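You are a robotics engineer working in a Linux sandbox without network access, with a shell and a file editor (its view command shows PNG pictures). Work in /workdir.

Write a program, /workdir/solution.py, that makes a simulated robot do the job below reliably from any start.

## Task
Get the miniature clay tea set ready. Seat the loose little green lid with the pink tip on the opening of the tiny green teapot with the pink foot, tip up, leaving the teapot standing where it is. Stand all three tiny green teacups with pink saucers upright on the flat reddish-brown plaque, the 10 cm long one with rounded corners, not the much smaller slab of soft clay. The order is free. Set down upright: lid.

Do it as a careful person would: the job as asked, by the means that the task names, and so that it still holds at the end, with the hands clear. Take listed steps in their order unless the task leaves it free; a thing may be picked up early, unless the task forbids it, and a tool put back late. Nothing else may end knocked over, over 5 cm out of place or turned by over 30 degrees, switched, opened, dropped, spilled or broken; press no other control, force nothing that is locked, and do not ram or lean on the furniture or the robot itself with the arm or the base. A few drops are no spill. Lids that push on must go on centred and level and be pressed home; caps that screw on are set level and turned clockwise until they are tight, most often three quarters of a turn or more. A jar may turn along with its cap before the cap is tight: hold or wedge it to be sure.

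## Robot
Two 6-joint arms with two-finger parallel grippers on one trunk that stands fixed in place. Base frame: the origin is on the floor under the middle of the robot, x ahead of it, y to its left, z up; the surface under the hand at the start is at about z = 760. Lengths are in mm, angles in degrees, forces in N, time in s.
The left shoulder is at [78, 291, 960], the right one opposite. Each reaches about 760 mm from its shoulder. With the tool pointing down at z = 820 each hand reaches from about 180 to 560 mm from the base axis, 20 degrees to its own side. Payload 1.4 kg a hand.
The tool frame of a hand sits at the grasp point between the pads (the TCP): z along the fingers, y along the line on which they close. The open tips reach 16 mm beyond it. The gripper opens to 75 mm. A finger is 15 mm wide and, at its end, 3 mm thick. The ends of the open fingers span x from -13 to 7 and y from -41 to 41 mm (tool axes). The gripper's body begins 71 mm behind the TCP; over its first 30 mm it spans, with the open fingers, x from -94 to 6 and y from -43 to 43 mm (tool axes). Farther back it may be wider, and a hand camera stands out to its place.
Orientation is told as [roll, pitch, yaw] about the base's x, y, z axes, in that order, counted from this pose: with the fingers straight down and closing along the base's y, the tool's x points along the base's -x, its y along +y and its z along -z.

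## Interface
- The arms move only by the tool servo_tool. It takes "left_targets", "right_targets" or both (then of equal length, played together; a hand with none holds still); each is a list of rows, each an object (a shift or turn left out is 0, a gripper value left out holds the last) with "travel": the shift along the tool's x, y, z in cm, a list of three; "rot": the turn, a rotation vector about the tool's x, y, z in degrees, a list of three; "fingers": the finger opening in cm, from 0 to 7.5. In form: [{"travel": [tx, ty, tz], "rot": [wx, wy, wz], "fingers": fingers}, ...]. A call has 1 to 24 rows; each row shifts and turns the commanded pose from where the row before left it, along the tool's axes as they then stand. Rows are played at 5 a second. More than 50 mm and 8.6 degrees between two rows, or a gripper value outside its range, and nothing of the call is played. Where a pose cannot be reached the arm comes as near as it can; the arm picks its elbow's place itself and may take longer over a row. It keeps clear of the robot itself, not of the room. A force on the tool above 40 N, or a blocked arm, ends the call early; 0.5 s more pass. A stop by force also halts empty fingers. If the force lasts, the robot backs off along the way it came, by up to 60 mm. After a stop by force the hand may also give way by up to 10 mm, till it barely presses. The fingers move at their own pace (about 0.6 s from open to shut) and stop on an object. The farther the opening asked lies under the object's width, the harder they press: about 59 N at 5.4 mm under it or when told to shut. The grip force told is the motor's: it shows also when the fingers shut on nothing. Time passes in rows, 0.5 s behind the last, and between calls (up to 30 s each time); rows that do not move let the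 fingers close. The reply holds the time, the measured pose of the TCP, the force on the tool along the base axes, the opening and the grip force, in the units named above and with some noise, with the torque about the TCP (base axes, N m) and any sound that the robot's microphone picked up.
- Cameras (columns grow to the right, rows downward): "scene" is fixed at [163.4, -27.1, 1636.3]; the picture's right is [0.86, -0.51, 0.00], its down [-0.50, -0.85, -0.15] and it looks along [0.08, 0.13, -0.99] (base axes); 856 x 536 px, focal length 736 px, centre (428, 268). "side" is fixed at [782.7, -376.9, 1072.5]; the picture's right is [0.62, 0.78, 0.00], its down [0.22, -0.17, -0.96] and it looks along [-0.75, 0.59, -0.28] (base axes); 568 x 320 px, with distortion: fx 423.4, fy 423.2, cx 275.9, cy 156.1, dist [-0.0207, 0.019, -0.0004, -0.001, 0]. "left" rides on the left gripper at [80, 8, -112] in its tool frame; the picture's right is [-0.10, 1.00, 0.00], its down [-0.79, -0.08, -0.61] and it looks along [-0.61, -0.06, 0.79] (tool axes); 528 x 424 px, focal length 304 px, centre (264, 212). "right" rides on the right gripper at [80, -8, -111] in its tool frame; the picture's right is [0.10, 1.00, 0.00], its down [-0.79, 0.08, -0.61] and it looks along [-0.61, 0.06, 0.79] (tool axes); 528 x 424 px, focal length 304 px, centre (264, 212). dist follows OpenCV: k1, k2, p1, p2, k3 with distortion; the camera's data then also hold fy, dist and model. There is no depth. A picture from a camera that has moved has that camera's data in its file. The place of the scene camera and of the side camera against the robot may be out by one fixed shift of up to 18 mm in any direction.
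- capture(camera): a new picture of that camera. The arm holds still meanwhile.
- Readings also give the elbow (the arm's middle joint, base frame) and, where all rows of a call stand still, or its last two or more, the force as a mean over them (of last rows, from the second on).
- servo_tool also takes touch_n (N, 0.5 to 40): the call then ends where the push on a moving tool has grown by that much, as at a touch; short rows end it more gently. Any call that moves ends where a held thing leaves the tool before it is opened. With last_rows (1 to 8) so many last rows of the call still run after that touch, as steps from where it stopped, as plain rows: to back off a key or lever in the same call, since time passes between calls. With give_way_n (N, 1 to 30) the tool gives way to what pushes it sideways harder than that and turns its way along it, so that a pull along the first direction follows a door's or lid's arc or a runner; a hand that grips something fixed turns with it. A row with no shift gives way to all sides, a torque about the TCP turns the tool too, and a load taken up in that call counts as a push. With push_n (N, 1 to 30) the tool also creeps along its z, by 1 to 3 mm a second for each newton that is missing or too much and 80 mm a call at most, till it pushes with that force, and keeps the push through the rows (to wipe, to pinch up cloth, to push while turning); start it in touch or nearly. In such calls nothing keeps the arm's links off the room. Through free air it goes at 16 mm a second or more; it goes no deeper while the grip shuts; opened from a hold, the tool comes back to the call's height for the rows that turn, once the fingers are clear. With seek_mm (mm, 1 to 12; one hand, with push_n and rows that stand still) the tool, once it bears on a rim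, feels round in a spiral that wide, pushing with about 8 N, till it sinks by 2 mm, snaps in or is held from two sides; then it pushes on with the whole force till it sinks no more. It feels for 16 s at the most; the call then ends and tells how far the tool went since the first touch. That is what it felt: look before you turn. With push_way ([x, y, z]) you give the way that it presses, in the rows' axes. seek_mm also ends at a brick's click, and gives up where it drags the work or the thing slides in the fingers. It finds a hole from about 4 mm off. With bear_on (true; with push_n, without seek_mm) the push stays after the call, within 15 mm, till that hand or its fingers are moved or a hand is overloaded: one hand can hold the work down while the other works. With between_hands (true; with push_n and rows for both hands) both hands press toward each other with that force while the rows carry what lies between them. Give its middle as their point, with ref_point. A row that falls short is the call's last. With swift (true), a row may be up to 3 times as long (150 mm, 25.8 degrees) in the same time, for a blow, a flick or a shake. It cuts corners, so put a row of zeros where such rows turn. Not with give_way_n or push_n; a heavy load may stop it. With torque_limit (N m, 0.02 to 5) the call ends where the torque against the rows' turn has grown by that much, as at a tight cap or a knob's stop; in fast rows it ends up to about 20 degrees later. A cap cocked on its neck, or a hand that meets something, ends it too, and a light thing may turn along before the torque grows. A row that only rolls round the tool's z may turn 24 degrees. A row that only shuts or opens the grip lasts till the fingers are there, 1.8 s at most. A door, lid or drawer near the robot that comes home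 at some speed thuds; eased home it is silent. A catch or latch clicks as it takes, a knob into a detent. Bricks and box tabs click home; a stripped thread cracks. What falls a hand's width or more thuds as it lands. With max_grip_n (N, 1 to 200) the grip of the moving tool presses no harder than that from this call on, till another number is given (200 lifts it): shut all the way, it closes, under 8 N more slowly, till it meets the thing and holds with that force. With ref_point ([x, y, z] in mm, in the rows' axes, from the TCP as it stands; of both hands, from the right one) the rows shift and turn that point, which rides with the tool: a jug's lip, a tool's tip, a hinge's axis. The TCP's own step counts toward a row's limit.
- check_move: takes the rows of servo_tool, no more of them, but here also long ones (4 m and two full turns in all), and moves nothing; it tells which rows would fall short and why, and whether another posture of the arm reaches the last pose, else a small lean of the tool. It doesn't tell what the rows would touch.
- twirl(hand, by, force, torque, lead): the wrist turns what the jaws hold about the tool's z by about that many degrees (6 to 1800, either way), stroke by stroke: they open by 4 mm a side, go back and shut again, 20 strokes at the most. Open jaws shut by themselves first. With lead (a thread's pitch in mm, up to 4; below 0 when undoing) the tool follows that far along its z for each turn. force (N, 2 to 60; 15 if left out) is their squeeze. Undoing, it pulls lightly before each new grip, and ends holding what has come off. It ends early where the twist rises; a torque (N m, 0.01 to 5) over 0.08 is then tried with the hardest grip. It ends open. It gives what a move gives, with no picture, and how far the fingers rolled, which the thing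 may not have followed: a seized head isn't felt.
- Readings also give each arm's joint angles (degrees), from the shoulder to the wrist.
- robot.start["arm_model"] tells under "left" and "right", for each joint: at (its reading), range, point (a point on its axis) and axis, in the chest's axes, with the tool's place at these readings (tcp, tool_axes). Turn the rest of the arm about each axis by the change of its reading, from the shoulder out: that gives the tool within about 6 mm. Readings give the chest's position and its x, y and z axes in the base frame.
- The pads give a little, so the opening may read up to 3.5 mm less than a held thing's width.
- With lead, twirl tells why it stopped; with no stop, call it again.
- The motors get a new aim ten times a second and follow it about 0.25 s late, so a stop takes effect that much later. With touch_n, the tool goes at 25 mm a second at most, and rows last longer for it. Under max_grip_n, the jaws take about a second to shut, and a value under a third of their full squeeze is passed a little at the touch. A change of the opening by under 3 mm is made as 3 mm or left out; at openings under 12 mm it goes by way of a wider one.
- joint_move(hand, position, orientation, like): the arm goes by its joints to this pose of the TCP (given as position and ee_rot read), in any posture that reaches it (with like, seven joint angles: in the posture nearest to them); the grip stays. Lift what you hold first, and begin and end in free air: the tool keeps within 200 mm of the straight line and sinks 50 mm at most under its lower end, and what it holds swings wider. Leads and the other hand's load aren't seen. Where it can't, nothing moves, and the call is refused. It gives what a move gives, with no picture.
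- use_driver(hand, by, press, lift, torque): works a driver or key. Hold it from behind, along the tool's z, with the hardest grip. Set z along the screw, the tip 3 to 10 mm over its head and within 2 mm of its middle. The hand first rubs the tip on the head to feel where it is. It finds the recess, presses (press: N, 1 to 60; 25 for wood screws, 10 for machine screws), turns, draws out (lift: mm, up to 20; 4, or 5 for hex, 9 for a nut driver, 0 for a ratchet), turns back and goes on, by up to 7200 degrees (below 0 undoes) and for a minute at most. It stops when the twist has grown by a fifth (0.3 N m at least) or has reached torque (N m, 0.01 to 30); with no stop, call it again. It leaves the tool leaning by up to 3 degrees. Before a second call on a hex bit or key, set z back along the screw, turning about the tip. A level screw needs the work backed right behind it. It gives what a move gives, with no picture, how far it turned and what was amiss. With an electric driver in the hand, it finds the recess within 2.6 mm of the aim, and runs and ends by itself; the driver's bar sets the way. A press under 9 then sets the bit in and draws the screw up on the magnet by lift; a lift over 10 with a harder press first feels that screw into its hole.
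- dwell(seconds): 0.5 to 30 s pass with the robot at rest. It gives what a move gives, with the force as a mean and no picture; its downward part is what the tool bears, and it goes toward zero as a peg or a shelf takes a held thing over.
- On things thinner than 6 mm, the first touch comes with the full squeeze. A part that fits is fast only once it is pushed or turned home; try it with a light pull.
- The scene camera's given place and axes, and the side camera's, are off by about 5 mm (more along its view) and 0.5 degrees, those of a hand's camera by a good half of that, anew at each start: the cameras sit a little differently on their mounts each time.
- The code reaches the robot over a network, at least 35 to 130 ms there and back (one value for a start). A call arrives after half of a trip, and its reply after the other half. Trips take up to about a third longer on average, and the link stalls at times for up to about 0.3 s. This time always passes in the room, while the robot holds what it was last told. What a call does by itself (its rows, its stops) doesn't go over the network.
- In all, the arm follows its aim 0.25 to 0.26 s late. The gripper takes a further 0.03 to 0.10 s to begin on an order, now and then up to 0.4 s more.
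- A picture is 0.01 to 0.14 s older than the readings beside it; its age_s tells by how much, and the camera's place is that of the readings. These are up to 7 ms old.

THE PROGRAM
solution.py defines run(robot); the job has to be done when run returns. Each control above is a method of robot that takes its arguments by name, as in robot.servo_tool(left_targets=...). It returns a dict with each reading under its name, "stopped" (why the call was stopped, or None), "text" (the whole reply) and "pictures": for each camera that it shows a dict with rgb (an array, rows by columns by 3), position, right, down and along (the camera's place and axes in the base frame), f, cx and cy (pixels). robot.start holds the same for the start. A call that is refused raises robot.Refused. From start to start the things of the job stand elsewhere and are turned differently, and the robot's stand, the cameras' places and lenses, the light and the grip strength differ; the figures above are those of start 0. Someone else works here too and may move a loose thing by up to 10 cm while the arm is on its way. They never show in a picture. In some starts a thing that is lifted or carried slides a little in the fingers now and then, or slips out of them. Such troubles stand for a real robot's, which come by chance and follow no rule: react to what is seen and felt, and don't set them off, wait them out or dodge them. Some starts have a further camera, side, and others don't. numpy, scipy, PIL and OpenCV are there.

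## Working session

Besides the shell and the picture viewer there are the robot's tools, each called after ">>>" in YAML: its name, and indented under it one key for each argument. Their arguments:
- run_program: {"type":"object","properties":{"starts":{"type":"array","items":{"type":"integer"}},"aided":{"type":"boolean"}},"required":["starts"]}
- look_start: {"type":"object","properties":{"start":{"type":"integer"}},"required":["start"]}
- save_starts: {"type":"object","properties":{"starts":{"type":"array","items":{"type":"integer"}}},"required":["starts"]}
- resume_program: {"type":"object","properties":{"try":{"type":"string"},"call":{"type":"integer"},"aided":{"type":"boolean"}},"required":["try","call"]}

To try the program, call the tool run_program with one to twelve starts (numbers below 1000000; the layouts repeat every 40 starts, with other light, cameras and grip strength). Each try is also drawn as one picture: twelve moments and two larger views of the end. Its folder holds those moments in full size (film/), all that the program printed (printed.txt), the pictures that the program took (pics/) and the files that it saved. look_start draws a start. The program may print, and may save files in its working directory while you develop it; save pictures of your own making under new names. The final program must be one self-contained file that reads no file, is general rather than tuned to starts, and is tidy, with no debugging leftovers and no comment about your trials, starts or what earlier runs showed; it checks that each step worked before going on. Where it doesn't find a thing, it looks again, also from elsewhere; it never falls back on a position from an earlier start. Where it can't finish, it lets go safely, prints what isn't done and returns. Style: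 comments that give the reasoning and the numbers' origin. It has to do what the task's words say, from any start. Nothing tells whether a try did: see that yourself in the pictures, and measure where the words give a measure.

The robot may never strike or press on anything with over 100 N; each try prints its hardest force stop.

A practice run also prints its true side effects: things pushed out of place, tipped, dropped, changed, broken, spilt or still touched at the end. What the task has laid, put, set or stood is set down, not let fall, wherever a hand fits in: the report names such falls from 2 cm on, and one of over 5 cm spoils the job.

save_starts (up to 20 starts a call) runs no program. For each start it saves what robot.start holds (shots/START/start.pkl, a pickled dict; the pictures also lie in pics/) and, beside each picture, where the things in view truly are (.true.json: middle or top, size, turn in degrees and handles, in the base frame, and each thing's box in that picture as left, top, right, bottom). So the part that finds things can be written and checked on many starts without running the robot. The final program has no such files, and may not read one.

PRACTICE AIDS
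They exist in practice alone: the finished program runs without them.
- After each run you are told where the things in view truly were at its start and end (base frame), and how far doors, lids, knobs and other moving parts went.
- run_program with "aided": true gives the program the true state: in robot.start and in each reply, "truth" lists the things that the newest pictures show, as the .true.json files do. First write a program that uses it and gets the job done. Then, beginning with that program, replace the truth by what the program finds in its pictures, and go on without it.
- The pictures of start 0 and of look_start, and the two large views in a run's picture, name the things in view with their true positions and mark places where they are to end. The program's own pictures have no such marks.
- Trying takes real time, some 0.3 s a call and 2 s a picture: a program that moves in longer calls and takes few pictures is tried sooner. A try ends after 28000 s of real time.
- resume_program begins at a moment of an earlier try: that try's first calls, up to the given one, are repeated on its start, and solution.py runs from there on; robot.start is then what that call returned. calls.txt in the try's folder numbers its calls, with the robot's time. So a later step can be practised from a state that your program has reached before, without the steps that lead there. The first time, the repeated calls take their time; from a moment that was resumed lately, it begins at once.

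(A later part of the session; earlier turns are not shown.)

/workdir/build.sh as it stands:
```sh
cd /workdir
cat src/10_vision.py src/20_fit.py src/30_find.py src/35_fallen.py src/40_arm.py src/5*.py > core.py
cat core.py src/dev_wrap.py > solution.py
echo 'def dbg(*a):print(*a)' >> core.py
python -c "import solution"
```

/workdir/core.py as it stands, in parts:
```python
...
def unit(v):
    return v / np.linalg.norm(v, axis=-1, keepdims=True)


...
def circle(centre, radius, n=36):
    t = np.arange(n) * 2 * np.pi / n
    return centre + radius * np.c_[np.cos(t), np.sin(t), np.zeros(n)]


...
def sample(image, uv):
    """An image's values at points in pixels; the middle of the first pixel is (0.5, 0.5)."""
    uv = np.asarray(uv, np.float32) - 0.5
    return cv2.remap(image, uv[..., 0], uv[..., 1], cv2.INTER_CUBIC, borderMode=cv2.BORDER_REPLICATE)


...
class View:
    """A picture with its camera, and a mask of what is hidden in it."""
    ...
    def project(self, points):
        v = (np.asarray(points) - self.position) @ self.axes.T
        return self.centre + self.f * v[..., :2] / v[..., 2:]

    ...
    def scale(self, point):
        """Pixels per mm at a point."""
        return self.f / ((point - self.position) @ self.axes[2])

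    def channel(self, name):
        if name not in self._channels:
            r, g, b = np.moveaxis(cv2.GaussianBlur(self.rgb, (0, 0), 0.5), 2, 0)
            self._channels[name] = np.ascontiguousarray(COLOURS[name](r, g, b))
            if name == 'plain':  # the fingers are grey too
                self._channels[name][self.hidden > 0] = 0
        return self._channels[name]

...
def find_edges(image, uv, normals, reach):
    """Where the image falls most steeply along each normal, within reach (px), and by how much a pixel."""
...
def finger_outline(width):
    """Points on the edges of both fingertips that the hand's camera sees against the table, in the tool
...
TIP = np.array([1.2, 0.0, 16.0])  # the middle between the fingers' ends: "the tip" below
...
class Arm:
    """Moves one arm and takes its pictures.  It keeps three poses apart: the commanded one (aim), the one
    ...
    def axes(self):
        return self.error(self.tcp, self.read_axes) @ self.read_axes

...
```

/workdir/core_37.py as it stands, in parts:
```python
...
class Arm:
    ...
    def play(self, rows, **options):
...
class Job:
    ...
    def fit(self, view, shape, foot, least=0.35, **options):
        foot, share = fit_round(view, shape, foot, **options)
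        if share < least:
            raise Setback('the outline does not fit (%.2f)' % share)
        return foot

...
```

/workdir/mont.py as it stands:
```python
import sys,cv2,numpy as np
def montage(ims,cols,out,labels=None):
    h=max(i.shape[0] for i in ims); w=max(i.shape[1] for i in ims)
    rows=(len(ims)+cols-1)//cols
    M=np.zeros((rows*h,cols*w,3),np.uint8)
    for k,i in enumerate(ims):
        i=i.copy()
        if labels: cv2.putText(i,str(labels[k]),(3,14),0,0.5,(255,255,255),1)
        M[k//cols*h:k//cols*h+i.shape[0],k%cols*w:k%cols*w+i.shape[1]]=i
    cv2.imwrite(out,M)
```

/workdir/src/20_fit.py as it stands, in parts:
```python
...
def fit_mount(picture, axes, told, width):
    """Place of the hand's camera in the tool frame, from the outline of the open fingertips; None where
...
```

```bash
cd /workdir; cat src/20_fit.py; head -60 runs/038_start85/dbg.txt; head -70 runs/038_start85/calls.txt | cut -c1-150
```

```text
# ---------------------------------------------------------------------------------------------------
# The pieces' shapes, and fitting their outlines
# ---------------------------------------------------------------------------------------------------

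# All sizes are those of the pieces themselves, about the foot.  A shape's parts are (the channel that
# falls at the part's edge, its surface, what may stand in front of it); anchor is the height at which
# its outline lies.  Spout and handles are left out: they point anywhere.
Shape = namedtuple('Shape', 'parts anchor imprint', defaults=[None])

# The lid, from below: a plug of 6.8 mm, the flange of 11.7 mm, a smaller disc, the pink tip.
FLANGE, LID_TIP = 4.6, 11.0  # heights
LID_BODY = lathe(np.r_[bead(3.4, 0.6, 0.6, 0.6), bead(5.85, FLANGE, 2.8, 2.05), bead(4.45, 7.9, 2.5, 1.65)])
LID = Shape([('olive', LID_BODY, None)], FLANGE)

# The teapot: a pink foot of 23.5 mm, the belly, and a coral rim of 16 mm round a dark mouth of 8 mm.
MOUTH_HEIGHT = 21.7
POT_FOOT = lathe(bead(11.77, 3.6, 2.5, 2.5))
POT_BODY = lathe(np.r_[bead(8.2, 14.5, 4, 8), [(8.2, 21.1)]], 16)
POT_RIM = lathe(bead(8.03, MOUTH_HEIGHT, 1.3, 1.3))
POT = Shape([('pink', POT_FOOT, POT_BODY), ('coral', POT_RIM, None)], MOUTH_HEIGHT)
MOUTH = Shape([('dark', lathe([(4.02, MOUTH_HEIGHT)]), None)], MOUTH_HEIGHT)
SEAT = MOUTH_HEIGHT - 2.55  # height of the seated lid's foot: the plug's length below the mouth
SEATED_LID = LID_BODY + SEAT * UP
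CLOSED_POT = Shape([('pink', POT_FOOT, np.r_[POT_BODY, SEATED_LID]), ('coral', POT_RIM, SEATED_LID)], MOUTH_HEIGHT)

# Of a cup only the inner edge of its pink rim is used: no finger, handle or tray wall ever hides it.
CUP_RIM = 9.5
CUP = Shape([('not pink', lathe([(3.25, CUP_RIM)]), None)], CUP_RIM)

PLAQUE_SIZE, PLAQUE_TOP = np.array([100, 70]), 6
PLAQUE = rounded_slab(*PLAQUE_SIZE, 12, bead(0, 3, 1.5, 3))


def find_edges(image, uv, normals, reach):
    """Where the image falls most steeply along each normal, within reach (px), and by how much a pixel."""
    s = np.arange(-reach - 2, reach + 2.01, 0.25)
    values = sample(image, uv[:, None] + normals[:, None] * s[None, :, None])
    fall, s = values[:, :-4] - values[:, 4:], s[2:-2]
    best = (fall * (abs(s) <= reach)).argmax(1)
    strength = fall[np.arange(len(uv)), best]
    # The middle of the peak's upper half is steadier against grain than its top.
    weight = np.maximum(fall - 0.5 * strength[:, None], 0) * (abs(s - s[best][:, None]) < 2)
    shift = (weight * s).sum(1) / np.maximum(weight.sum(1), 1e-6)
    return uv + normals * shift[:, None], strength


def outline(view, points, n=48):
    """Which of a convex body's points lie farthest out in n directions of the picture, and those directions."""
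    t = (np.arange(n) + 0.5) * 2 * np.pi / n
    normals = np.c_[np.cos(t), np.sin(t)]
    return (view.project(points) @ normals.T).argmax(0), normals


def contours(view, shape, foot):
    """For each part of a shape: its channel, the visible points of its outline about the foot, their normals."""
    for k, (channel, surface, blocker) in enumerate(shape.parts):
        if shape.imprint:
            points, normals = shape.imprint[k]
        else:
            index, normals = outline(view, foot + surface)
            points = surface[index]
        ok = is_clear(view.hidden if blocker is None else view.cover(foot + blocker), view.project(foot + points))
        yield view.channel(channel), points[ok], normals[ok]


def trace(view, shape, foot, reach):
    """For each part the points whose edge is found, those edges and their normals; and the number sought."""
    marks, sought = [], 0
    for image, points, normals in contours(view, shape, foot):
        sought += len(points)
        edges, ok = view.project(foot + points), np.zeros(len(points), bool)
        if len(points):
            edges, strength = find_edges(image, edges, normals, reach)
            ok = strength > max(2.5, 0.3 * np.percentile(strength, 75))  # above the grain, and like the others
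        marks.append((points[ok], edges[ok], normals[ok]))
    return marks, sought


def align(view, shape, foot, reach):
    """Shifts a shape by whole pixels, up to reach, to where its outline lies on the most edges."""
    shifts = np.mgrid[-reach:reach + 1, -reach:reach + 1].reshape(2, -1).T
    score = -1e-3 * np.linalg.norm(shifts, axis=1)
    for image, points, normals in contours(view, shape, foot):
        if len(points):
            uv = view.project(foot + points) + shifts[:, None]
            score += np.tanh((sample(image, uv - normals) - sample(image, uv + normals)) / 20).sum(1)
    return foot + shifts[score.argmax()] @ view.axes[:2] / view.scale(foot + shape.anchor * UP)


def fit_round(view, shape, foot, least=0.35, fixed_range=False, search=7):
    """The foot at which a turned body's outline fits the picture; least is the share that has to agree.
    The outline's size gives the distance to a few per cent only, so a known distance is kept."""
    start = foot = align(view, shape, foot, search)
    along = unit(foot + shape.anchor * UP - view.position)
    stiffness = 30.0 if fixed_range else 0.03  # px per mm along the line of sight
    for reach in (3, 2, 1.5):
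        marks, sought = trace(view, shape, foot, reach)
        points, edges, normals = map(np.concatenate, zip(*marks))
        if len(points) < 10:
            raise Setback('the outline does not show')

        def misfit(x):
            return np.r_[((view.project(x + points) - edges) * normals).sum(1), stiffness * (x - start) @ along]

        # Hand-made clay is lumpy by some tenths of a pixel; what is farther off is a spout or a handle.
        result = least_squares(misfit, foot, loss='soft_l1' if reach > 2 else 'cauchy', f_scale=0.4)
        foot = result.x
    if (abs(result.fun[:-1]) < 0.7).sum() < least * sought:
        raise Setback('the outline does not fit')
    return foot


def imprint(view, shape, foot):
    """The shape with its outline as this picture shows it, lumps and all.  Fitted to a later picture, it
    gives the same point of the piece even when another part of the outline is hidden."""
    marks = []
    for points, edges, normals in trace(view, shape, foot, 2)[0]:
        shift = (edges - view.project(foot + points)) @ view.axes[:2]
        marks.append((points + shift / view.scale(foot + points)[:, None], normals))
    return shape._replace(imprint=marks)


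def tip_offset(view, foot, axis=UP):
    """How far (px) the lid's pink tip shows from where it would on a lid with this foot and axis."""
    point, radius, reach = foot + LID_TIP * axis, 1.5, 4
    s = np.arange(-reach - 4 * radius, reach + 4 * radius + 0.01, 0.2)
    grid = np.stack(np.meshgrid(s, s), -1)
    patch = sample(view.channel('pink'), view.project(point) + grid * view.scale(point))
    # A difference of two blurs answers to spots of the tip's size, not to the teapot's pink foot.
    score = cv2.GaussianBlur(patch, (0, 0), 3 * radius) - cv2.GaussianBlur(patch, (0, 0), 7 * radius)
    score[np.linalg.norm(grid, axis=2) > reach] = 0
    best = grid.reshape(-1, 2)[score.argmax()]
    weight = np.maximum(score - 0.6 * score.max(), 1e-9) * (np.linalg.norm(grid - best, axis=2) < 1.5 * radius)
    return view.scale(point) * (grid * weight[..., None]).sum((0, 1)) / weight.sum()


def plaque_tilt(view, centre, yaw):
    """The rotation vector by which the plaque seems tilted, or None where under half of its outline fits."""
    def place(x, points):
        return view.project(x[:3] + points @ (turn([x[4], x[5], 0]) @ turn([0, 0, x[3]])).T)

    x, each = np.r_[centre, yaw, 0, 0], np.arange(len(PLAQUE))
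    for reach in (8, 5, 3, 2):
        uv = place(x, PLAQUE)
        tangent = np.roll(uv.mean(1), -1, 0) - np.roll(uv.mean(1), 1, 0)
        normals = unit(np.c_[-tangent[:, 1], tangent[:, 0]])
        index = (uv * normals[:, None]).sum(2).argmax(1)
        points, uv = PLAQUE[each, index], uv[each, index]
        edges, strength = find_edges(view.channel('red'), uv, normals, reach)
        ok = is_clear(view.hidden, uv) & (strength > 2)
        if ok.sum() < 20:
            return None

        def misfit(y):  # the weak pulls only keep the fit from running away
            return np.r_[((place(y, points) - edges) * normals).sum(1)[ok], 0.02 * (y[:3] - centre), 0.05 * y[4:]]

        result = least_squares(misfit, x, loss='soft_l1' if reach > 3 else 'cauchy', f_scale=0.5)
        x = result.x
    return np.r_[x[4:], 0] if (abs(result.fun[:-5]) < 0.8).sum() > 0.55 * len(each) else None


def finger_outline(width):
    """Points on the edges of both fingertips that the hand's camera sees against the table, in the tool
    frame, with their tangents and the side on which the table lies."""
    # Each edge: its ends (y from the pad), the stretch used, the number of points, the side.
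    edges = (((6.5, 2.7, 16), (6.5, 5.5, 0), 0.15, 1, 8, 1), ((6.5, 0, 16), (6.5, 2.7, 16), 0.35, 0.65, 3, 1),
             ((6.5, 0, 16), (-4.2, 0, 16), 0.3, 0.85, 4, -1), ((-4.2, 0, 16), (-13.3, 0, 6), 0.15, 1, 5, -1))
    points, tangents, signs = [], [], []
    for side in (1, -1):
        for a, b, first, last, n, outward in edges:
            a, b = [(np.array(end) + [0, width / 2, 0]) * [1, side, 1] for end in (a, b)]
            points += [a + s * (b - a) for s in np.linspace(first, last, n)]
            tangents += [unit(b - a)] * n
            signs += [side * outward] * n
    return np.array(points), np.array(tangents), np.array(signs)


def fit_mount(picture, axes, told, width):
    """Place of the hand's camera in the tool frame, from the outline of the open fingertips; None where
    that does not fit.  The told place is off by about 3 mm, several times the lid's play."""
    view = View(picture, told, axes)
    points, tangents, signs = finger_outline(width)
    uv = view.project(points)
    t = view.project(points + tangents) - uv
    normals = unit(np.c_[t[:, 1], -t[:, 0]]) * signs[:, None]
    dark = view.channel('dark')
    shifts = np.mgrid[-16:17, -16:17].reshape(2, -1).T  # 16 px are 8 mm at the fingertips
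    moved = uv + shifts[:, None]
    # The contrast is clipped, so that one strong edge behind the fingers does not outweigh all others.
    contrast = np.log((10 - sample(dark, moved + 1.5 * normals)) / (10 - sample(dark, moved - 1.5 * normals)))
    place = told - shifts[contrast.clip(-0.3, 0.4).sum(1).argmax()] @ axes[:2] / view.scale(points[0])
    for reach in (4, 2, 1.5):
        edges, strength = find_edges(dark, view.project(points - place + told), normals, reach)

        def misfit(x):
            error = ((view.project(points - x + told) - edges) * normals).sum(1)
            return np.r_[error * (strength > 4), 0.05 * (x - told)]

        result = least_squares(misfit, place, loss='soft_l1' if reach > 2 else 'cauchy', f_scale=0.25)
        place = result.x
    return place if np.mean((abs(result.fun[:-3]) < 0.5) & (strength > 4)) > 0.6 else None
  0    10 calibrated right [-3.27  7.28  0.  ] [  82.21   -8.53 -113.83] [0.76 0.77 0.  ]
  3    25 calibrated left [2.57 2.27 0.  ] None [-0.08  0.26  0.  ]
  8    36 plan left 1.14 4 -60.00 -30.00
 10    51 press 9 3.51 10.81
 10    52 touch -11.90
 12    57 straddle 0 [ 0.66 -1.09  3.01] 2.90
 12    59 shut 10.70 [ 0.7  -0.29  2.83]
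 14    65 slide [ 0.18 -0.22] 10.70
 15    68 slide [ 0.2  -0.26] 10.70
 15    78 press 5 5.94 9.84
 16    78 slide [ 0.32 -0.15] 10.70
 16    78 stroke 0 [1.35 2.34] [ 1.5   3.13 -7.77] [458.44 195.1  767.95]
 16    86 press 5 5.94 9.60
 17    86 slide [ 0.24 -0.31] 10.70
 17    86 stroke 1 [1.35 2.34] [ 0.54  1.96 -7.78] [458.71 195.64 767.95]
 17    95 press 5 5.94 9.78
 18    95 slide [ 0.09 -0.31] 10.70
 18    95 stroke 2 [1.35 2.34] [ 0.81  2.99 -7.86] [458.36 195.04 767.95]
 18   104 press 5 5.94 9.73
 19   104 slide [ 0.39 -0.01] 10.70
 19   104 stroke 3 [1.35 2.34] [ 2.24  1.99 -7.9 ] [458.43 195.82 767.95]
 19   113 press 5 5.94 9.77
 20   113 slide [ 0.29 -0.09] 10.70
 20   113 lip -7.72
 20   113 stroke 4 [1.35 2.34] [-2.24  5.5   0.  ] [463.11 191.76 760.23]
 20   118 press 0 5.94 9.77
 21   118 slide [0.2  0.01] 10.70
 21   118 stroke 5 [0. 0.] [-2.33  0.79  0.04] [462.73 192.72 760.23]
 21   123 press 0 5.94 9.93
 22   123 slide [ 0.23 -0.08] 10.70
 22   123 stroke 6 [0. 0.] [-0.84  0.13 -0.07] [462.6  192.9  760.23]
 22   128 press 0 5.94 9.89
 23   128 slide [ 0.22 -0.12] 10.70
 23   128 stroke 7 [0.1 0. ] [-0.01  0.36 -0.03] [462.36 192.67 760.23]
 23   132 press 0 5.94 9.84
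 24   132 slide [ 0.18 -0.07] 10.70
 24   132 stroke 8 [ 0.1 -0.3] [ 0.47 -0.36 -0.24] [462.55 192.91 760.23]
 24   137 press 0 5.94 9.78
 25   137 slide [ 0.25 -0.05] 10.70
 25   137 stroke 9 [-0.2 -0.3] [-0.66 -0.1  -0.06] [462.45 192.3  760.23]
 25   142 press 0 5.94 9.93
 26   142 slide [ 0.2  -0.05] 10.70
 26   142 stroke 10 [-0.1 -0.5] [ 0.02 -0.88 -0.24] [462.59 192.91 760.23]
 26   147 press 0 5.94 9.57
 27   147 slide [ 0.17 -0.09] 10.70
 27   147 stroke 11 [0.5 0.3] [ 0.26 -0.69 -0.5 ] [462.38 193.19 760.23]
 27   152 press 0 5.94 9.70
 28   152 slide [ 0.17 -0.07] 10.70
 28   152 stroke 12 [0.5 0.3] [ 1.23  1.3  -0.16] [462.1  192.69 760.23]
 28   157 press 0 5.94 9.69
 29   157 slide [-0.02 -0.1 ] 10.70
 29   157 stroke 13 [0.5 0.3] [ 0.77  0.81 -0.21] [462.32 192.77 760.23]
 29   162 press 0 5.94 9.67
 30   162 slide [ 0.15 -0.09] 10.70
 30   162 stroke 14 [0.4 0.2] [-0.07 -0.1  -0.38] [462.17 193.01 760.23]
 30   167 press 0 5.94 9.75
 31   167 slide [ 0.02 -0.05] 10.70
 31   167 stroke 15 [0.6 0.2] [ 0.36  0.72 -0.29] [462.08 192.68 760.23]
 31   167 SETBACK the lid does not go in
 31   180 press 4 3.35 10.54
1 2.0 s servo_tool
2 4.6 s servo_tool
3 4.7 s capture
4 7.9 s servo_tool
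5 8.0 s capture
6 9.1 s servo_tool
7 10.4 s servo_tool
8 10.5 s capture
9 11.6 s servo_tool
10 14.0 s servo_tool
11 14.0 s capture
12 15.8 s servo_tool
13 15.9 s capture
14 17.6 s servo_tool
15 17.7 s capture
16 20.2 s servo_tool
17 22.8 s servo_tool
18 22.9 s capture
19 23.9 s servo_tool
20 25.4 s servo_tool
21 25.4 s capture
22 26.5 s servo_tool
23 28.3 s servo_tool
24 28.4 s capture
25 30.1 s servo_tool
26 30.2 s capture
27 31.9 s servo_tool
28 32.0 s capture
29 33.4 s servo_tool
30 33.5 s capture
31 35.7 s servo_tool
32 35.8 s capture
33 38.9 s servo_tool
34 39.0 s capture
35 40.2 s servo_tool
36 40.3 s capture
37 43.5 s servo_tool
38 44.3 s servo_tool
39 45.1 s servo_tool
40 45.9 s servo_tool
41 46.7 s servo_tool
42 47.5 s servo_tool
43 48.2 s servo_tool
44 49.0 s servo_tool
45 49.8 s servo_tool
46 50.6 s servo_tool
47 51.4 s servo_tool
48 52.4 s servo_tool
49 52.5 s capture
50 56.1 s servo_tool
51 57.1 s servo_tool
52 57.2 s capture
53 59.4 s servo_tool
54 59.5 s capture
55 61.3 s servo_tool
56 64.7 s servo_tool
57 64.8 s capture
58 68.4 s servo_tool
59 68.5 s capture
60 72.8 s servo_tool
61 73.5 s servo_tool
62 74.3 s servo_tool
63 75.1 s servo_tool
64 75.9 s servo_tool
65 76.7 s servo_tool
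66 77.5 s servo_tool
67 77.6 s capture
68 81.6 s servo_tool
69 82.4 s servo_tool
70 83.2 s servo_tool
```

```bash
cd /workdir; cat dv.py; cat src/dev_wrap.py; cat src/10_vision.py | head -130; ls runs/038_start85/pics | grep png | head -20
```

```text
from core import *
import pickle,glob
from mont import montage
np.set_printoptions(precision=2,suppress=True,linewidth=200)
def vw(d):
    v=View(d['picture'],d['position'],d['axes']);v.hidden=d['hidden'].copy();v.tool=d['tool'];v.tip=d['tip'];v.d=d;return v
def crop(v,X,half=24,z=8,pts=(),gain=1.0):
    u=np.round(v.project(X)).astype(int);im=np.pad(v.rgb,((300,300),(300,300),(0,0)))
    c=im[u[1]-half+300:u[1]+half+300,u[0]-half+300:u[0]+half+300]
    c=cv2.resize(np.clip(c*gain,0,255).astype('uint8')[...,::-1],None,fx=z,fy=z,interpolation=cv2.INTER_CUBIC)
    for P,col in pts:
        for p in P:cv2.circle(c,tuple(np.round((p-u+half)*z-.5).astype(int).tolist()),1,col,-1)
    return c
def sil(v,shape,foot,axes=np.eye(3)):
    out=[]
    for part in shape['parts']:
        s=foot+part[1]@axes.T;i,n=outline(v,s);out+=list(v.project(s[i]))
    return out
def start_views(s):
    from tr import truth
    st=pickle.load(open(f'shots/{s}/start.pkl','rb'));import json
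    for cam in ('left','right','scene'):
        v=View(st['pictures'][cam]);v.things=json.load(open(glob.glob(f'shots/{s}/pics/*{cam}.true.json')[0]))['things'];v.cam=cam;v.start=st;yield v


import pickle, traceback, sys
np.set_printoptions(precision=2, suppress=True, linewidth=200)
LOG, LINES, LAST, SEEN, SCENES = [], [], {}, {}, []
def dbg(*a):
    LINES.append('%3d %5.0f ' % (len(LOG), LAST.get('time_s', 0)) + ' '.join('%.2f' % x if isinstance(x, (float, np.floating)) else str(x) for x in a))
class Spy:
    def __init__(self, robot): self.r = robot
    def __getattr__(self, k):
        f = getattr(self.r, k)
        if k not in ('capture', 'servo_tool'): return f
        def g(**kw):
            r = f(**kw); LAST.update(r)
            if kw.get('camera') == 'scene': SCENES.append((r['pictures']['scene'], r.get('truth', [])))
            if 'out of reach' in r['text']: dbg('   text', r['text'][:200].replace('\n', ' '))
            for t in r.get('truth', []):
                if ('teacup' in t['name'] or 'teapot' in t['name']) and t.get('tilt', 0) > 9 and k == 'capture':
                    s = (t['name'][5:15], tuple(t['centre']), t['tilt'])
                    if s not in SEEN: SEEN[s] = 1; dbg('   tilt', *s)
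            for key in r:
                if 'sound' in key and r[key]: dbg('   sound', r[key])
            return r
        return g
_look, _run = Arm.look, run
def look(self):
    picture = self.capture(); v = self.view_of(picture)
    if len(LOG) > 300: LOG.append({}); return v
    LOG.append(dict(tag=sys._getframe(1).f_code.co_name, picture=picture, position=v.position, axes=v.axes, tool=self.axes, tip=self.tip,
                    hidden=v.hidden.copy(), width=self.width, truth=LAST.get('truth', []), arm=self.name))
    return v
Arm.look = look
def run(robot):
    try:
        _run(Spy(robot))
    except Exception:
        print(traceback.format_exc()[-600:])
    finally:
        pickle.dump(LOG, open('log.pkl', 'wb')); pickle.dump(SCENES, open('scenes.pkl', 'wb')); open('dbg.txt', 'w').write('\n'.join(LINES) + '\n')
        print(len(LOG), 'pictures;', '; '.join(l[18:60] for l in LINES if 'SETBACK' in l))
"""Gets the miniature clay tea set ready: the lid onto the teapot, the three cups onto the plaque.

The pieces are 10 to 25 mm across and the lid has 0.7 mm of play in the teapot, while the fingertips
lie some millimetres and degrees from where they are read.  So nothing is done by position alone:

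* A hand's camera rides with the fingers and tells their place against a piece far better than the
  readings do.  Each approach is a loop of looking and correcting.
* A picture has no depth.  That comes from touching the surface next to the piece.  The force reading
  is mostly friction, so a touch is told by the soft arm staying behind its command.
* The joints stick, so small corrections do not arrive.  Instead the hand lifts and comes down again
  by the same way with the end shifted: friction then takes off the same amount each time.
* Before each step the program looks what is left to do, so a piece that was moved, has slipped or has
  toppled is simply found and taken again.

Lengths are in mm and angles in degrees, in the base frame unless told otherwise.  A thing's "foot" is
the middle of its underside.  "Axes" are rotation matrices whose columns are the tool's axes.
"""
from collections import deque, namedtuple
from copy import copy
from functools import lru_cache

import cv2
import numpy as np
from scipy.optimize import least_squares
from scipy.spatial.transform import Rotation


class Setback(Exception):
    """A step did not work out.  The hand is put in order and the task is taken up anew."""


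# ---------------------------------------------------------------------------------------------------
# Geometry
# ---------------------------------------------------------------------------------------------------

TABLE = 760.0  # as given; good enough for looking, and felt anew before each grip
UP = np.array([0.0, 0.0, 1.0])
DOWN_POSE = np.diag([-1.0, 1.0, -1.0])  # the tool's axes at roll = pitch = yaw = 0, as given


def turn(degrees):
    """Rotation matrix of a rotation vector."""
    return Rotation.from_rotvec(np.radians(degrees)).as_matrix()


def turn_of(matrix):
    """Rotation vector of a rotation matrix."""
    return np.degrees(Rotation.from_matrix(matrix).as_rotvec())


def tool_axes(roll, pitch, yaw):
    return Rotation.from_euler('xyz', [roll, pitch, yaw], degrees=True).as_matrix() @ DOWN_POSE


def yaw_of(axes):
    return np.degrees(np.arctan2(-axes[0, 1], axes[1, 1]))


def direction(v):
    """Where a vector points, seen from above."""
    return np.degrees(np.arctan2(v[1], v[0]))


def angle_about(axis, a, b):
    """The turn about an axis that takes a towards b."""
    return np.degrees(np.arctan2(np.cross(a, b) @ axis, a @ b - (a @ axis) * (b @ axis)))


def unit(v):
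    return v / np.linalg.norm(v, axis=-1, keepdims=True)


def apart(a, b):
    """Distance seen from above."""
    return float(np.hypot(*(a - b)[:2]))


def circle(centre, radius, n=36):
    t = np.arange(n) * 2 * np.pi / n
    return centre + radius * np.c_[np.cos(t), np.sin(t), np.zeros(n)]


def bead(radius, height, half_width, half_height):
    """Profile (r, z) of a rounded rim that reaches out to radius at height."""
    t = np.radians(np.arange(-90, 91, 15))
    return np.c_[radius - half_width * (1 - np.cos(t)), height + half_height * np.sin(t)]


def lathe(profile, n=48):
    """Surface points of a profile (r, z) turned about the z axis."""
    return np.concatenate([circle(z * UP, r, n) for r, z in profile])


def rounded_slab(length, width, corner, profile):
    """Points [perimeter, profile, 3] of a rounded rectangle; profile holds (outward, z) pairs."""
    a, b = length / 2 - corner, width / 2 - corner
    path = []
    for k, (sx, sy) in enumerate(((1, 1), (-1, 1), (-1, -1), (1, -1))):
        for t in np.radians(k * 90 + np.array([11, 34, 56, 79])):
            path.append((sx * a, sy * b, np.cos(t), np.sin(t)))
        normal = ((0, 1), (-1, 0), (0, -1), (1, 0))[k]
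        for s in np.linspace(1, -1, 10 if k % 2 else 16):
            path.append((sx * a, sy * b * s, *normal) if k % 2 else (sx * a * s, sy * b, *normal))
    return np.array([[(x + nx * (corner + r), y + ny * (corner + r), z) for r, z in profile]
                     for x, y, nx, ny in path])


# ---------------------------------------------------------------------------------------------------
# Pictures
# ---------------------------------------------------------------------------------------------------

COLOURS = {
    # Differences are linear in the light, so a blurred edge keeps its place in them: they serve for
    # fitting outlines.  "Olive" is the tea set's green, "coral" the rim of the teapot.
    'dark': lambda r, g, b: -(r + g + b) / 3,
    'olive': lambda r, g, b: g - b,
    'pink': lambda r, g, b: (r + b) / 2 - g,
    'not pink': lambda r, g, b: g - (r + b) / 2,
    'coral': lambda r, g, b: r - g - np.maximum(b - g, 0),
    'red': lambda r, g, b: r - (g + b) / 2,
    # Ratios are the same in light and shade: they serve for telling things apart.  The small constants
    # keep down the grain in dark pixels.  The side terms shut out the neighbouring hues: orange and
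    # violet from pink, yellow and wood from olive.
    'is pink': lambda r, g, b: ((np.minimum(r, 1.5 * b) - g - 2 * np.maximum(b - r, 0)) / (r + 15)).clip(0, 1),
    'is olive': lambda r, g, b: ((g - b - np.maximum(r - g, 0)) / (np.maximum(r, g) + 15)).clip(0, 1),
    'is red': lambda r, g, b: ((r - g - abs(g - b)) / (r + 15)).clip(0, 1),
    # From afar the lid's tip covers a few pixels only, and its pink runs into the green round it.
    'tip': lambda r, g, b: ((r - g + np.minimum(b - g, 0) / 2) / (r + 15)).clip(0, 1),
    # The grey table, and the tray's light wood, in which blue is half of red and green lies between.
    'plain': lambda r, g, b: (np.minimum(np.minimum(r, g), b) + 5) / np.maximum(np.maximum(r, g), b).clip(60),
000_left.png
000_right.png
000_scene.png
000_side.png
003_scene.png
005_right.png
009_right.png
012_right.png
015_right.png
017_right.png
021_left.png
024_left.png
028_left.png
030_left.png
032_left.png
035_left.png
037_left.png
040_left.png
042_left.png
057_left.png
```

```bash
cd /workdir; cat runs/038_start85/pics/021_left.json | head -50; python -c "
import cv2,numpy as np
a=[cv2.imread('runs/038_start85/pics/%s.png'%n) for n in ('000_left','021_left','024_left','028_left')]
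cv2.imwrite('v/a.png',np.vstack([np.hstack(a[:2]),np.hstack(a[2:])]))"; grep -h "calibrated" runs/03[0-8]_*/dbg.txt | grep -c None;  grep -h "calibrated" runs/03[0-8]_*/dbg.txt | wc -l; grep "calibrated" runs/03[0-8]_*/dbg.txt | grep None
```

```text
{"position": [265.7, 87.1, 1000.4], "right": [0.098, 0.9952, -0.0085], "down": [0.7877, -0.0723, 0.6117], "along": [0.6081, -0.0667, -0.791], "f": 303.8, "cx": 264.0, "cy": 212.0, "age_s": 0.041}1
102
runs/038_start85/dbg.txt:  3    25 calibrated left [2.57 2.27 0.  ] None [-0.08  0.26  0.  ]
```

View /workdir/v/a.png

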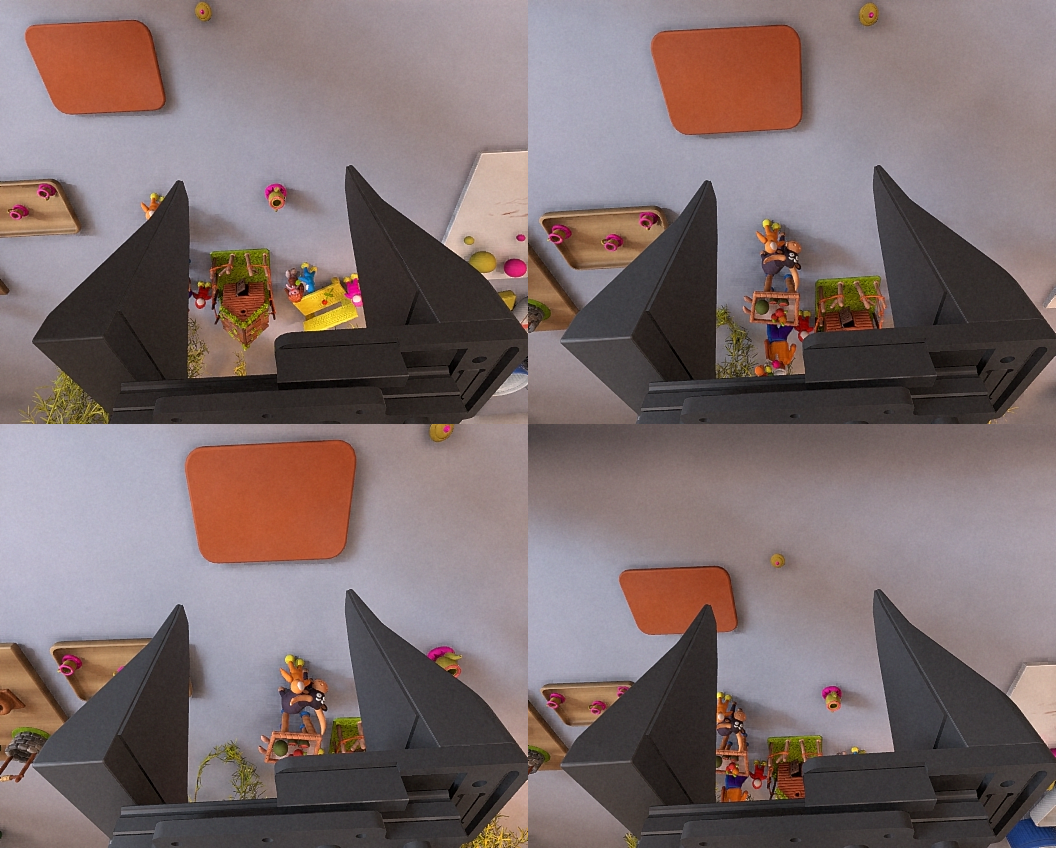

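```bash
cd /workdir; cat > an57.py <<'E'
from dv import *
import json
from PIL import Image
def pic(p):
    d=json.load(open(p+'.json'));d['rgb']=np.array(Image.open(p+'.png').convert('RGB'));
    for k in ('position','right','down','along'):d[k]=np.array(d[k])
    return d
import core
def dbgfit(picture, axes, told, width, R=16):
    view = View(picture, told, axes)
    points, tangents, signs = finger_outline(width)
    uv = view.project(points)
    t = view.project(points + tangents) - uv
    normals = unit(np.c_[t[:, 1], -t[:, 0]]) * signs[:, None]
    dark = view.channel('dark')
    shifts = np.mgrid[-R:R+1, -R:R+1].reshape(2, -1).T
    moved = uv + shifts[:, None]
    contrast = np.log((10 - sample(dark, moved + 1.5 * normals)) / (10 - sample(dark, moved - 1.5 * normals)))
    sh=shifts[contrast.clip(-0.3, 0.4).sum(1).argmax()]
    place = told - sh @ axes[:2] / view.scale(points[0])
    for reach in (4, 2, 1.5):
        edges, strength = find_edges(dark, view.project(points - place + told), normals, reach)
        def misfit(x):
            error = ((view.project(points - x + told) - edges) * normals).sum(1)
            return np.r_[error * (strength > 4), 0.05 * (x - told)]
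        result = least_squares(misfit, place, loss='soft_l1' if reach > 2 else 'cauchy', f_scale=0.25)
        place = result.x
    return sh,place,np.mean((abs(result.fun[:-3]) < 0.5) & (strength > 4)),result.fun[:-3],view.project(points - place + told),edges
if __name__=='__main__':
    p0=pic('runs/038_start85/pics/000_left')
    # start pose assumed down
    import re
    st=pickle.load(open('shots/5/start.pkl','rb'))
    class R:start=st
    a=Arm(R,'left');print(a.camera_told,a.camera_axes)
    out=[]
    for n in ('000','021','024','028'):
        p=pic('runs/038_start85/pics/%s_left'%n)
        sh,place,share,res,uv,e=dbgfit(p,a.camera_axes,a.camera_told,75)
        print(n,sh,place,share,res.round(1))
        for c in (uv[:20].mean(0),uv[20:].mean(0)):
            u=c.round().astype(int);im=cv2.resize(p['rgb'][u[1]-30:u[1]+30,u[0]-30:u[0]+30,::-1],None,fx=6,fy=6,interpolation=cv2.INTER_CUBIC)
            for q in uv:cv2.circle(im,tuple(np.round((q-u+30)*6-.5).astype(int).tolist()),1,(0,255,0),-1)
            out.append(im)
    cv2.imwrite('v/a.png',np.vstack([np.hstack(out[:4]),np.hstack(out[4:])]))
E
python an57.py; grep -h "calibrated" runs/03[0-8]_*/dbg.txt | awk '{$1="";$2="";print}' | sort | uniq | awk 'NR%4==0'
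```

```text
[  80.91    8.03 -111.42] [[-0.1   1.    0.  ]
 [-0.79 -0.08 -0.61]
 [-0.61 -0.06  0.79]]
000 [ 4 -2] [  78.95    6.25 -108.98] 0.55 [ 0.1  0.  -0.  -0.2 -0.1 -0.1 -0.2 -0.2  1.   0.5  0.1  0.2 -0.1 -0.1  0.  -0.2 -0.  -0.4 -0.2  0.  -2.1 -0.  -0.6 -0.1  0.4  1.2  1.9  0.  -0.   0.  -0.  -0.  -0.  -0.  -0.  -0.   0.  -0.   0.
 -1.5]
021 [ 4 -2] [  79.83    5.85 -110.59] 0.55 [ 0.1  0.  -0.  -0.2 -0.1 -0.1 -0.2 -0.2  1.   0.6  0.2  0.2 -0.1 -0.1  0.1 -0.3 -0.1 -0.4 -0.2 -0.1 -0.9  0.1  0.9 -2.  -1.3 -0.5  0.   0.4 -0.   0.   0.   0.  -0.   0.  -0.   0.   0.  -0.   0.
  0. ]
024 [ 4 -2] [  79.8     5.87 -110.46] 0.6 [ 0.  -0.  -0.1 -0.2 -0.1 -0.1 -0.2 -0.3  0.9  0.5  0.1  0.1 -0.2 -0.1  0.  -0.3 -0.1 -0.5 -0.2 -0.1 -0.9  0.2  0.9  1.6 -1.2 -0.4 -0.   0.4  0.  -0.   0.1  0.   0.  -0.  -0.   0.   0.   0.  -0.
  0. ]
028 [ 4 -2] [  79.08    6.18 -109.36] 0.525 [ 0.   0.  -0.  -0.2 -0.  -0.1 -0.2 -0.2  1.1  0.7  0.2  0.2 -0.2 -0.1  0.1 -0.2 -0.1 -0.4 -0.2 -0.  -0.1  0.  -0.  -0.3  0.2  0.9  1.3  2.2  0.   0.   0.  -0.   0.  -0.  -0.  -0.   0.  -0.  -0.
 -0. ]
  calibrated left [ 1.69 -0.44 0. ] 1.00
  calibrated left [ 2.14 -5.35 0. ] 1.00
  calibrated left [ 2.43 -2.36 0. ] [ 81.01 10.18 -109.49] [-0.36 -0.03 0. ]
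  calibrated left [ 3.48 -3.54 0. ] 1.00
  calibrated left [-0.7 1.03 0. ] [ 81.88 10.58 -112.97] [-0.21 -0.09 0. ]
  calibrated left [-0.81 -0.53 0. ] 1.00
  calibrated left [-0.98 -0.57 0. ] 1.00
  calibrated left [-1.24 -1.47 0. ] 1.00
  calibrated left [0.49 0.08 0. ] 1.00
  calibrated left [1.83 1.8 0. ] 1.00
  calibrated left [1.95 2. 0. ] 1.00
  calibrated left [2.57 2.27 0. ] None [-0.08 0.26 0. ]
  calibrated right [ 0.15 -1.36 0. ] 1.00
  calibrated right [-0.19 -0.43 0. ] [ 82.3 -6.39 -112.22] [-0.13 -0.04 0. ]
  calibrated right [-0.82 2.08 0. ] 1.00
  calibrated right [-0.99 1.16 0. ] 1.00
  calibrated right [-1.44 0.31 0. ] 1.00
  calibrated right [-1.69 0.09 0. ] 1.00
  calibrated right [-1.92 0.08 0. ] 1.00
  calibrated right [-2.3 -2.17 0. ] [ 79.7 -8.57 -109.66] [0.18 0.05 0. ]
  calibrated right [-2.78 2.06 0. ] 1.00
  calibrated right [-2.89 1.61 0. ] 1.00
  calibrated right [-3.14 3.07 0. ] 1.00
  calibrated right [-3.21 -1.93 0. ] [ 78.59 -8.08 -109.01] [-0.07 0.16 0. ]
  calibrated right [0.14 3.2 0. ] 0.97
```

View /workdir/v/a.png

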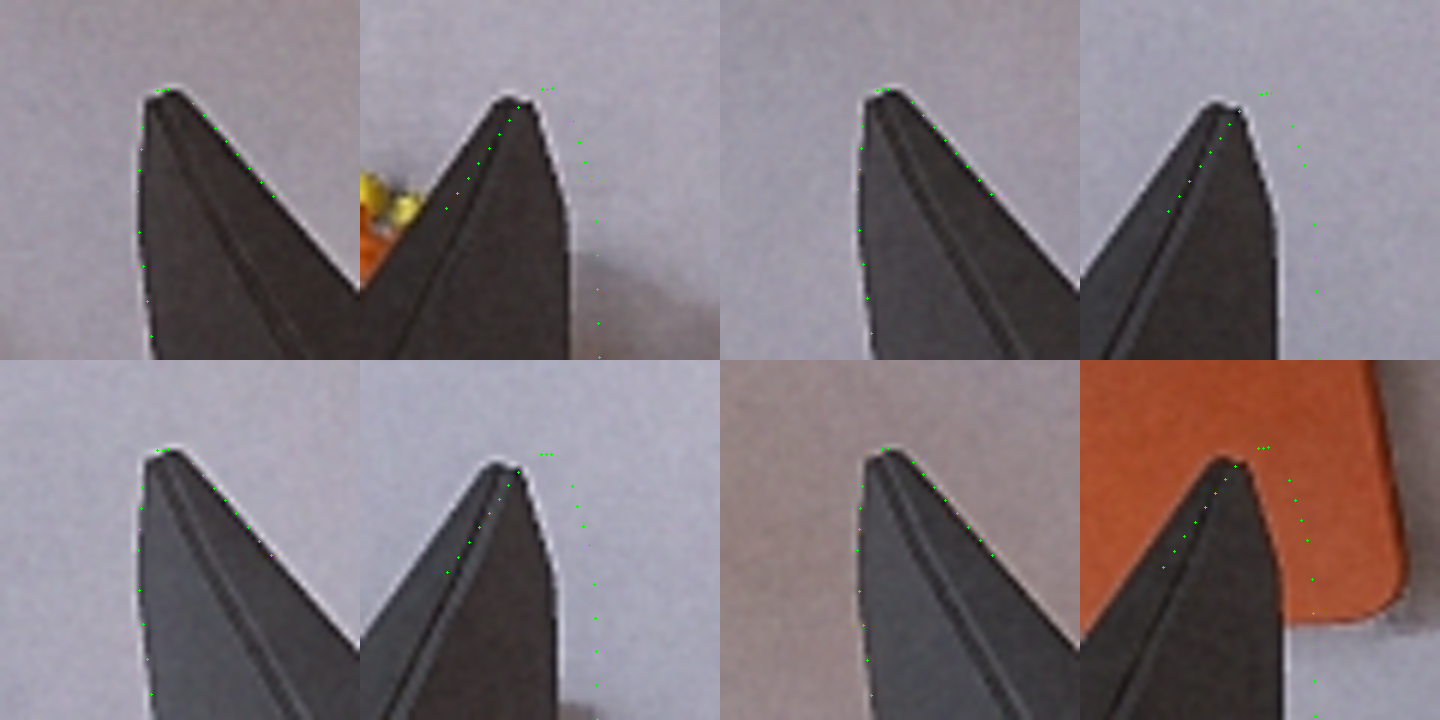

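```bash
cd /workdir; python - <<'E'
p='src/20_fit.py';s=open(p).read()
old=s[s.index("    shifts = np.mgrid[-16:17, -16:17]"):s.index("    for reach in (4, 2, 1.5):\n        edges, strength = find_edges(dark")]
new='''
    def contrast(place):  # clipped, so that one strong edge behind the fingers does not outweigh all others
        uv = view.project(points - place[:, None] + told)
        inside, outside = (10 - sample(dark, uv + side * 1.5 * normals) for side in (-1, 1))
        return np.log(outside / inside).clip(-0.3, 0.4).sum(1)

    # A coarse search first, 9 mm every way: by about a pixel across the line of sight, by 2 mm along it.
    sight = unit(TIP - told)
    across = unit(axes[0] - (axes[0] @ sight) * sight)
    steps = np.mgrid[-9:9.1:0.5, -9:9.1:0.5, -9:9.1:2].reshape(3, -1).T
    places = told + steps @ [across, np.cross(sight, across), sight]
    place = places[contrast(places).argmax()]
'''
s=s.replace(old,new);open(p,'w').write(s)
E
sed -n 130,230p src/10_vision.py; grep -n "^TIP" src/*.py
```

```text
    'plain': lambda r, g, b: (np.minimum(np.minimum(r, g), b) + 5) / np.maximum(np.maximum(r, g), b).clip(60),
    'wood': lambda r, g, b: np.float32((abs((g - b) / (r - b).clip(1) - 0.58) < 0.17)
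                                       & (abs(b / (r + 1) - 0.52) < 0.2)),
}
RED = 0.17  # 'is red' from which a pixel counts as plaque: two thirds of its 0.26, while the table has 0
PLAIN = 0.6  # 'plain' from which a pixel counts as table: it has nearly 1, less in coloured shadows


def sample(image, uv):
    """An image's values at points in pixels; the middle of the first pixel is (0.5, 0.5)."""
    uv = np.asarray(uv, np.float32) - 0.5
    return cv2.remap(image, uv[..., 0], uv[..., 1], cv2.INTER_CUBIC, borderMode=cv2.BORDER_REPLICATE)


def is_clear(mask, uv):
    """Which points lie in the picture and off the mask."""
    x, y = np.floor(uv).astype(int).T
    inside = (x > 2) & (y > 2) & (x < mask.shape[1] - 3) & (y < mask.shape[0] - 3)
    return inside & (mask[np.where(inside, y, 0), np.where(inside, x, 0)] == 0)


class View:
    """A picture with its camera, and a mask of what is hidden in it."""

    def __init__(self, picture, position=None, axes=None):
        # Brightness and colour cast differ between cameras.  The table fills most of each picture, so
        # the bright, nearly colourless pixels are scaled to a grey of 150.
        rgb = np.asarray(picture['rgb'], np.float32)
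        some = rgb[::4, ::4].reshape(-1, 3)
        top = some.max(1)
        greyness = some.min(1) / (top + 1) * (top >= 0.9 * np.median(top))
        self.rgb = rgb * 150 / np.median(some[greyness >= min(0.68, np.percentile(greyness, 90))], axis=0)
        self.f = picture['f']
        self.centre = np.array([picture['cx'], picture['cy']], float)
        self.position = np.array(picture['position'], float) if position is None else position
        self.axes = camera_axes(picture) if axes is None else axes
        self.hidden = np.zeros(self.rgb.shape[:2], np.uint8)
        self.plaque, self.things = None, []
        self._channels = {}

    def project(self, points):
        v = (np.asarray(points) - self.position) @ self.axes.T
        return self.centre + self.f * v[..., :2] / v[..., 2:]

    def at_height(self, uv, z):
        """The points at height z that show at these pixels."""
        v = (np.asarray(uv, float) - self.centre) / self.f
        ray = np.concatenate([v, np.ones(v.shape[:-1] + (1,))], -1) @ self.axes
        return self.position + ray * (z - self.position[2]) / ray[..., 2:]

    def scale(self, point):
        """Pixels per mm at a point."""
        return self.f / ((point - self.position) @ self.axes[2])

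    def channel(self, name):
        if name not in self._channels:
            r, g, b = np.moveaxis(cv2.GaussianBlur(self.rgb, (0, 0), 0.5), 2, 0)
            self._channels[name] = np.ascontiguousarray(COLOURS[name](r, g, b))
            if name == 'plain':  # the fingers are grey too
                self._channels[name][self.hidden > 0] = 0
        return self._channels[name]

    def values(self, name, points):
        """A channel's values where these points show; 0 for those that are hidden or out of view."""
        uv = self.project(points)
        seen = is_clear(self.hidden, uv) & ((points - self.position) @ self.axes[2] > 0)
        x, y = np.where(seen, uv.T, 0).astype(int)
        return self.channel(name)[y, x] * seen

    def from_above(self, image, centre, half):
        """The image laid on the level plane through centre: 1 px a mm, x along the columns."""
        corners = np.array([(0, 0), (1, 0), (1, 1), (0, 1)]) * 20.0
        uv = self.project(centre + np.c_[corners, np.zeros(4)]) - 0.5
        warp = cv2.getPerspectiveTransform(np.float32(corners + half), np.float32(uv))
        return cv2.warpPerspective(image, warp, (2 * half + 1,) * 2, flags=cv2.INTER_LINEAR | cv2.WARP_INVERSE_MAP)

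    def cover(self, points, mask=None):
        """Adds the hull of these points, and 2 px for blur, to a mask; by default to a copy of hidden."""
        mask = self.hidden.copy() if mask is None else mask
        hull = cv2.convexHull(np.round((self.project(points) - 0.5) * 8).astype(np.int32))
        cv2.fillConvexPoly(mask, hull, 1, shift=3)
        cv2.polylines(mask, [hull], True, 1, 4, shift=3)
        return mask

    def free_space(self):
        """A light copy for keeping, with the one channel 'bare': where table or tray shows, 4 px clear of
        anything else.  All that lies on the line of sight to such a pixel is free."""
        bare = np.uint8((self.channel('plain') > 0.7) | (self.channel('wood') > 0))
        view = copy(self)
        view.rgb, view._channels = None, {'bare': cv2.erode(cv2.medianBlur(bare, 3), np.ones((9, 9), np.uint8))}
        return view


def camera_axes(picture):
    """The picture's right, down and along, as rows."""
    return np.array([picture[key] for key in ('right', 'down', 'along')], float)


def level(view, foot, height, floor):
    """Slides a thing along the line of sight to its point at that height until it stands on the floor."""
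    return view.at_height(view.project(foot + height * UP), floor + height) - height * UP
src/40_arm.py:9:TIP = np.array([1.2, 0.0, 16.0])  # the middle between the fingers' ends: "the tip" below
```

```bash
cd /workdir; python - <<'E'
p='src/20_fit.py';s=open(p).read()
i=s.index("def fit_mount")
s=s[:i]+'''def fit_mount(picture, axes, told, width):
    """Place of the hand's camera in the tool frame, from the outline of the open fingertips; None where
    that does not fit.  The told place is off by about 3 mm, several times the lid's play."""
    def shown(place):
        return view.project(points + told - place)

    def contrast(places):  # clipped, so that one strong edge behind the fingers does not outweigh all others
        inside, outside = (10 - sample(dark, shown(places[:, None]) + side * 1.5 * normals) for side in (-1, 1))
        return np.log(outside / inside).clip(-0.3, 0.4).sum(1)

    view = View(picture, told, axes)
    points, tangents, signs = finger_outline(width)
    t = view.project(points + tangents) - shown(told)
    normals = unit(np.c_[t[:, 1], -t[:, 0]]) * signs[:, None]
    dark = view.channel('dark')
    # A search 10 mm every way comes first: by about a pixel across the line of sight, by 2 mm along it.
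    steps = np.mgrid[-10:10.1:0.5, -10:10.1:0.5, -10:10.1:2].reshape(3, -1).T
    places = told + steps @ np.array([axes[0], axes[1], unit(points.mean(0) - told)])
    place = places[contrast(places).argmax()]
    for reach in (3, 2, 1.5):
        edges, strength = find_edges(dark, shown(place), normals, reach)

        def misfit(x):
            return np.r_[((shown(x) - edges) * normals).sum(1) * (strength > 4), 0.05 * (x - told)]

        result = least_squares(misfit, place, loss='soft_l1' if reach > 2 else 'cauchy', f_scale=0.25)
        place = result.x
    return place if np.mean((abs(result.fun[:-3]) < 0.5) & (strength > 4)) > 0.6 else None
'''
open(p,'w').write(s)
E
sh build.sh; cat > an58.py <<'E'
from an57 import *
import time,os
import core_37
st=pickle.load(open('shots/0/start.pkl','rb'))
class R:start=st
A={n:Arm(R,n) for n in ('left','right')}
for s in range(0,40,6):
    R.start=pickle.load(open(f'shots/{s}/start.pkl','rb'));print(Arm(R,'left').camera_told,Arm(R,'right').camera_told)
seen=set();D=[]
for d in sorted(glob.glob('runs/0*_start*')):
    s=d.split('start')[1]
    if s in seen:continue
    seen.add(s)
    for n in A:
        if not os.path.exists(d+'/pics/000_%s.json'%n):continue
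        p=pic(d+'/pics/000_'+n);a=A[n]
        t=time.time();new=fit_mount(p,a.camera_axes,a.camera_told,75);t=time.time()-t
        sh,old,share,*_=dbgfit(p,a.camera_axes,a.camera_told,75)
        if new is None or np.linalg.norm(new-old)>.15 or share<.8:print(s,n,new,old,share,t)
        if new is not None:D.append(new-a.camera_told)
D=np.array(D);print(len(D),D.std(0),abs(D).max(0),t)
E
python an58.py
```

```text
[  79.49    8.51 -111.75] [  80.44   -9.13 -112.77]
[  79.75    6.91 -111.44] [  80.5    -6.9  -113.18]
[  80.68    7.91 -111.58] [  79.23   -8.04 -112.96]
[  79.29    7.52 -111.46] [  81.11   -7.57 -113.36]
[  79.72    6.84 -111.5 ] [  81.     -7.12 -112.73]
[  80.48    7.16 -111.51] [  79.51   -7.17 -113.07]
[  79.75    6.95 -111.62] [  80.12   -6.84 -112.82]
90 right [  80.35   -6.27 -107.99] [  80.35   -6.27 -108.  ] 0.7 0.09822821617126465
130 right [  78.51   -7.45 -106.96] [  78.51   -7.45 -106.97] 0.775 0.10052204132080078
135 left [  77.11    6.61 -105.8 ] [  80.08    8.55 -110.89] 0.425 0.1032261848449707
85 left [  76.59    7.21 -104.8 ] [  78.73    6.26 -109.04] 0.55 0.10933876037597656
36 [2.35 1.81 2.3 ] [6.4  3.91 6.96] 0.10099339485168457
```

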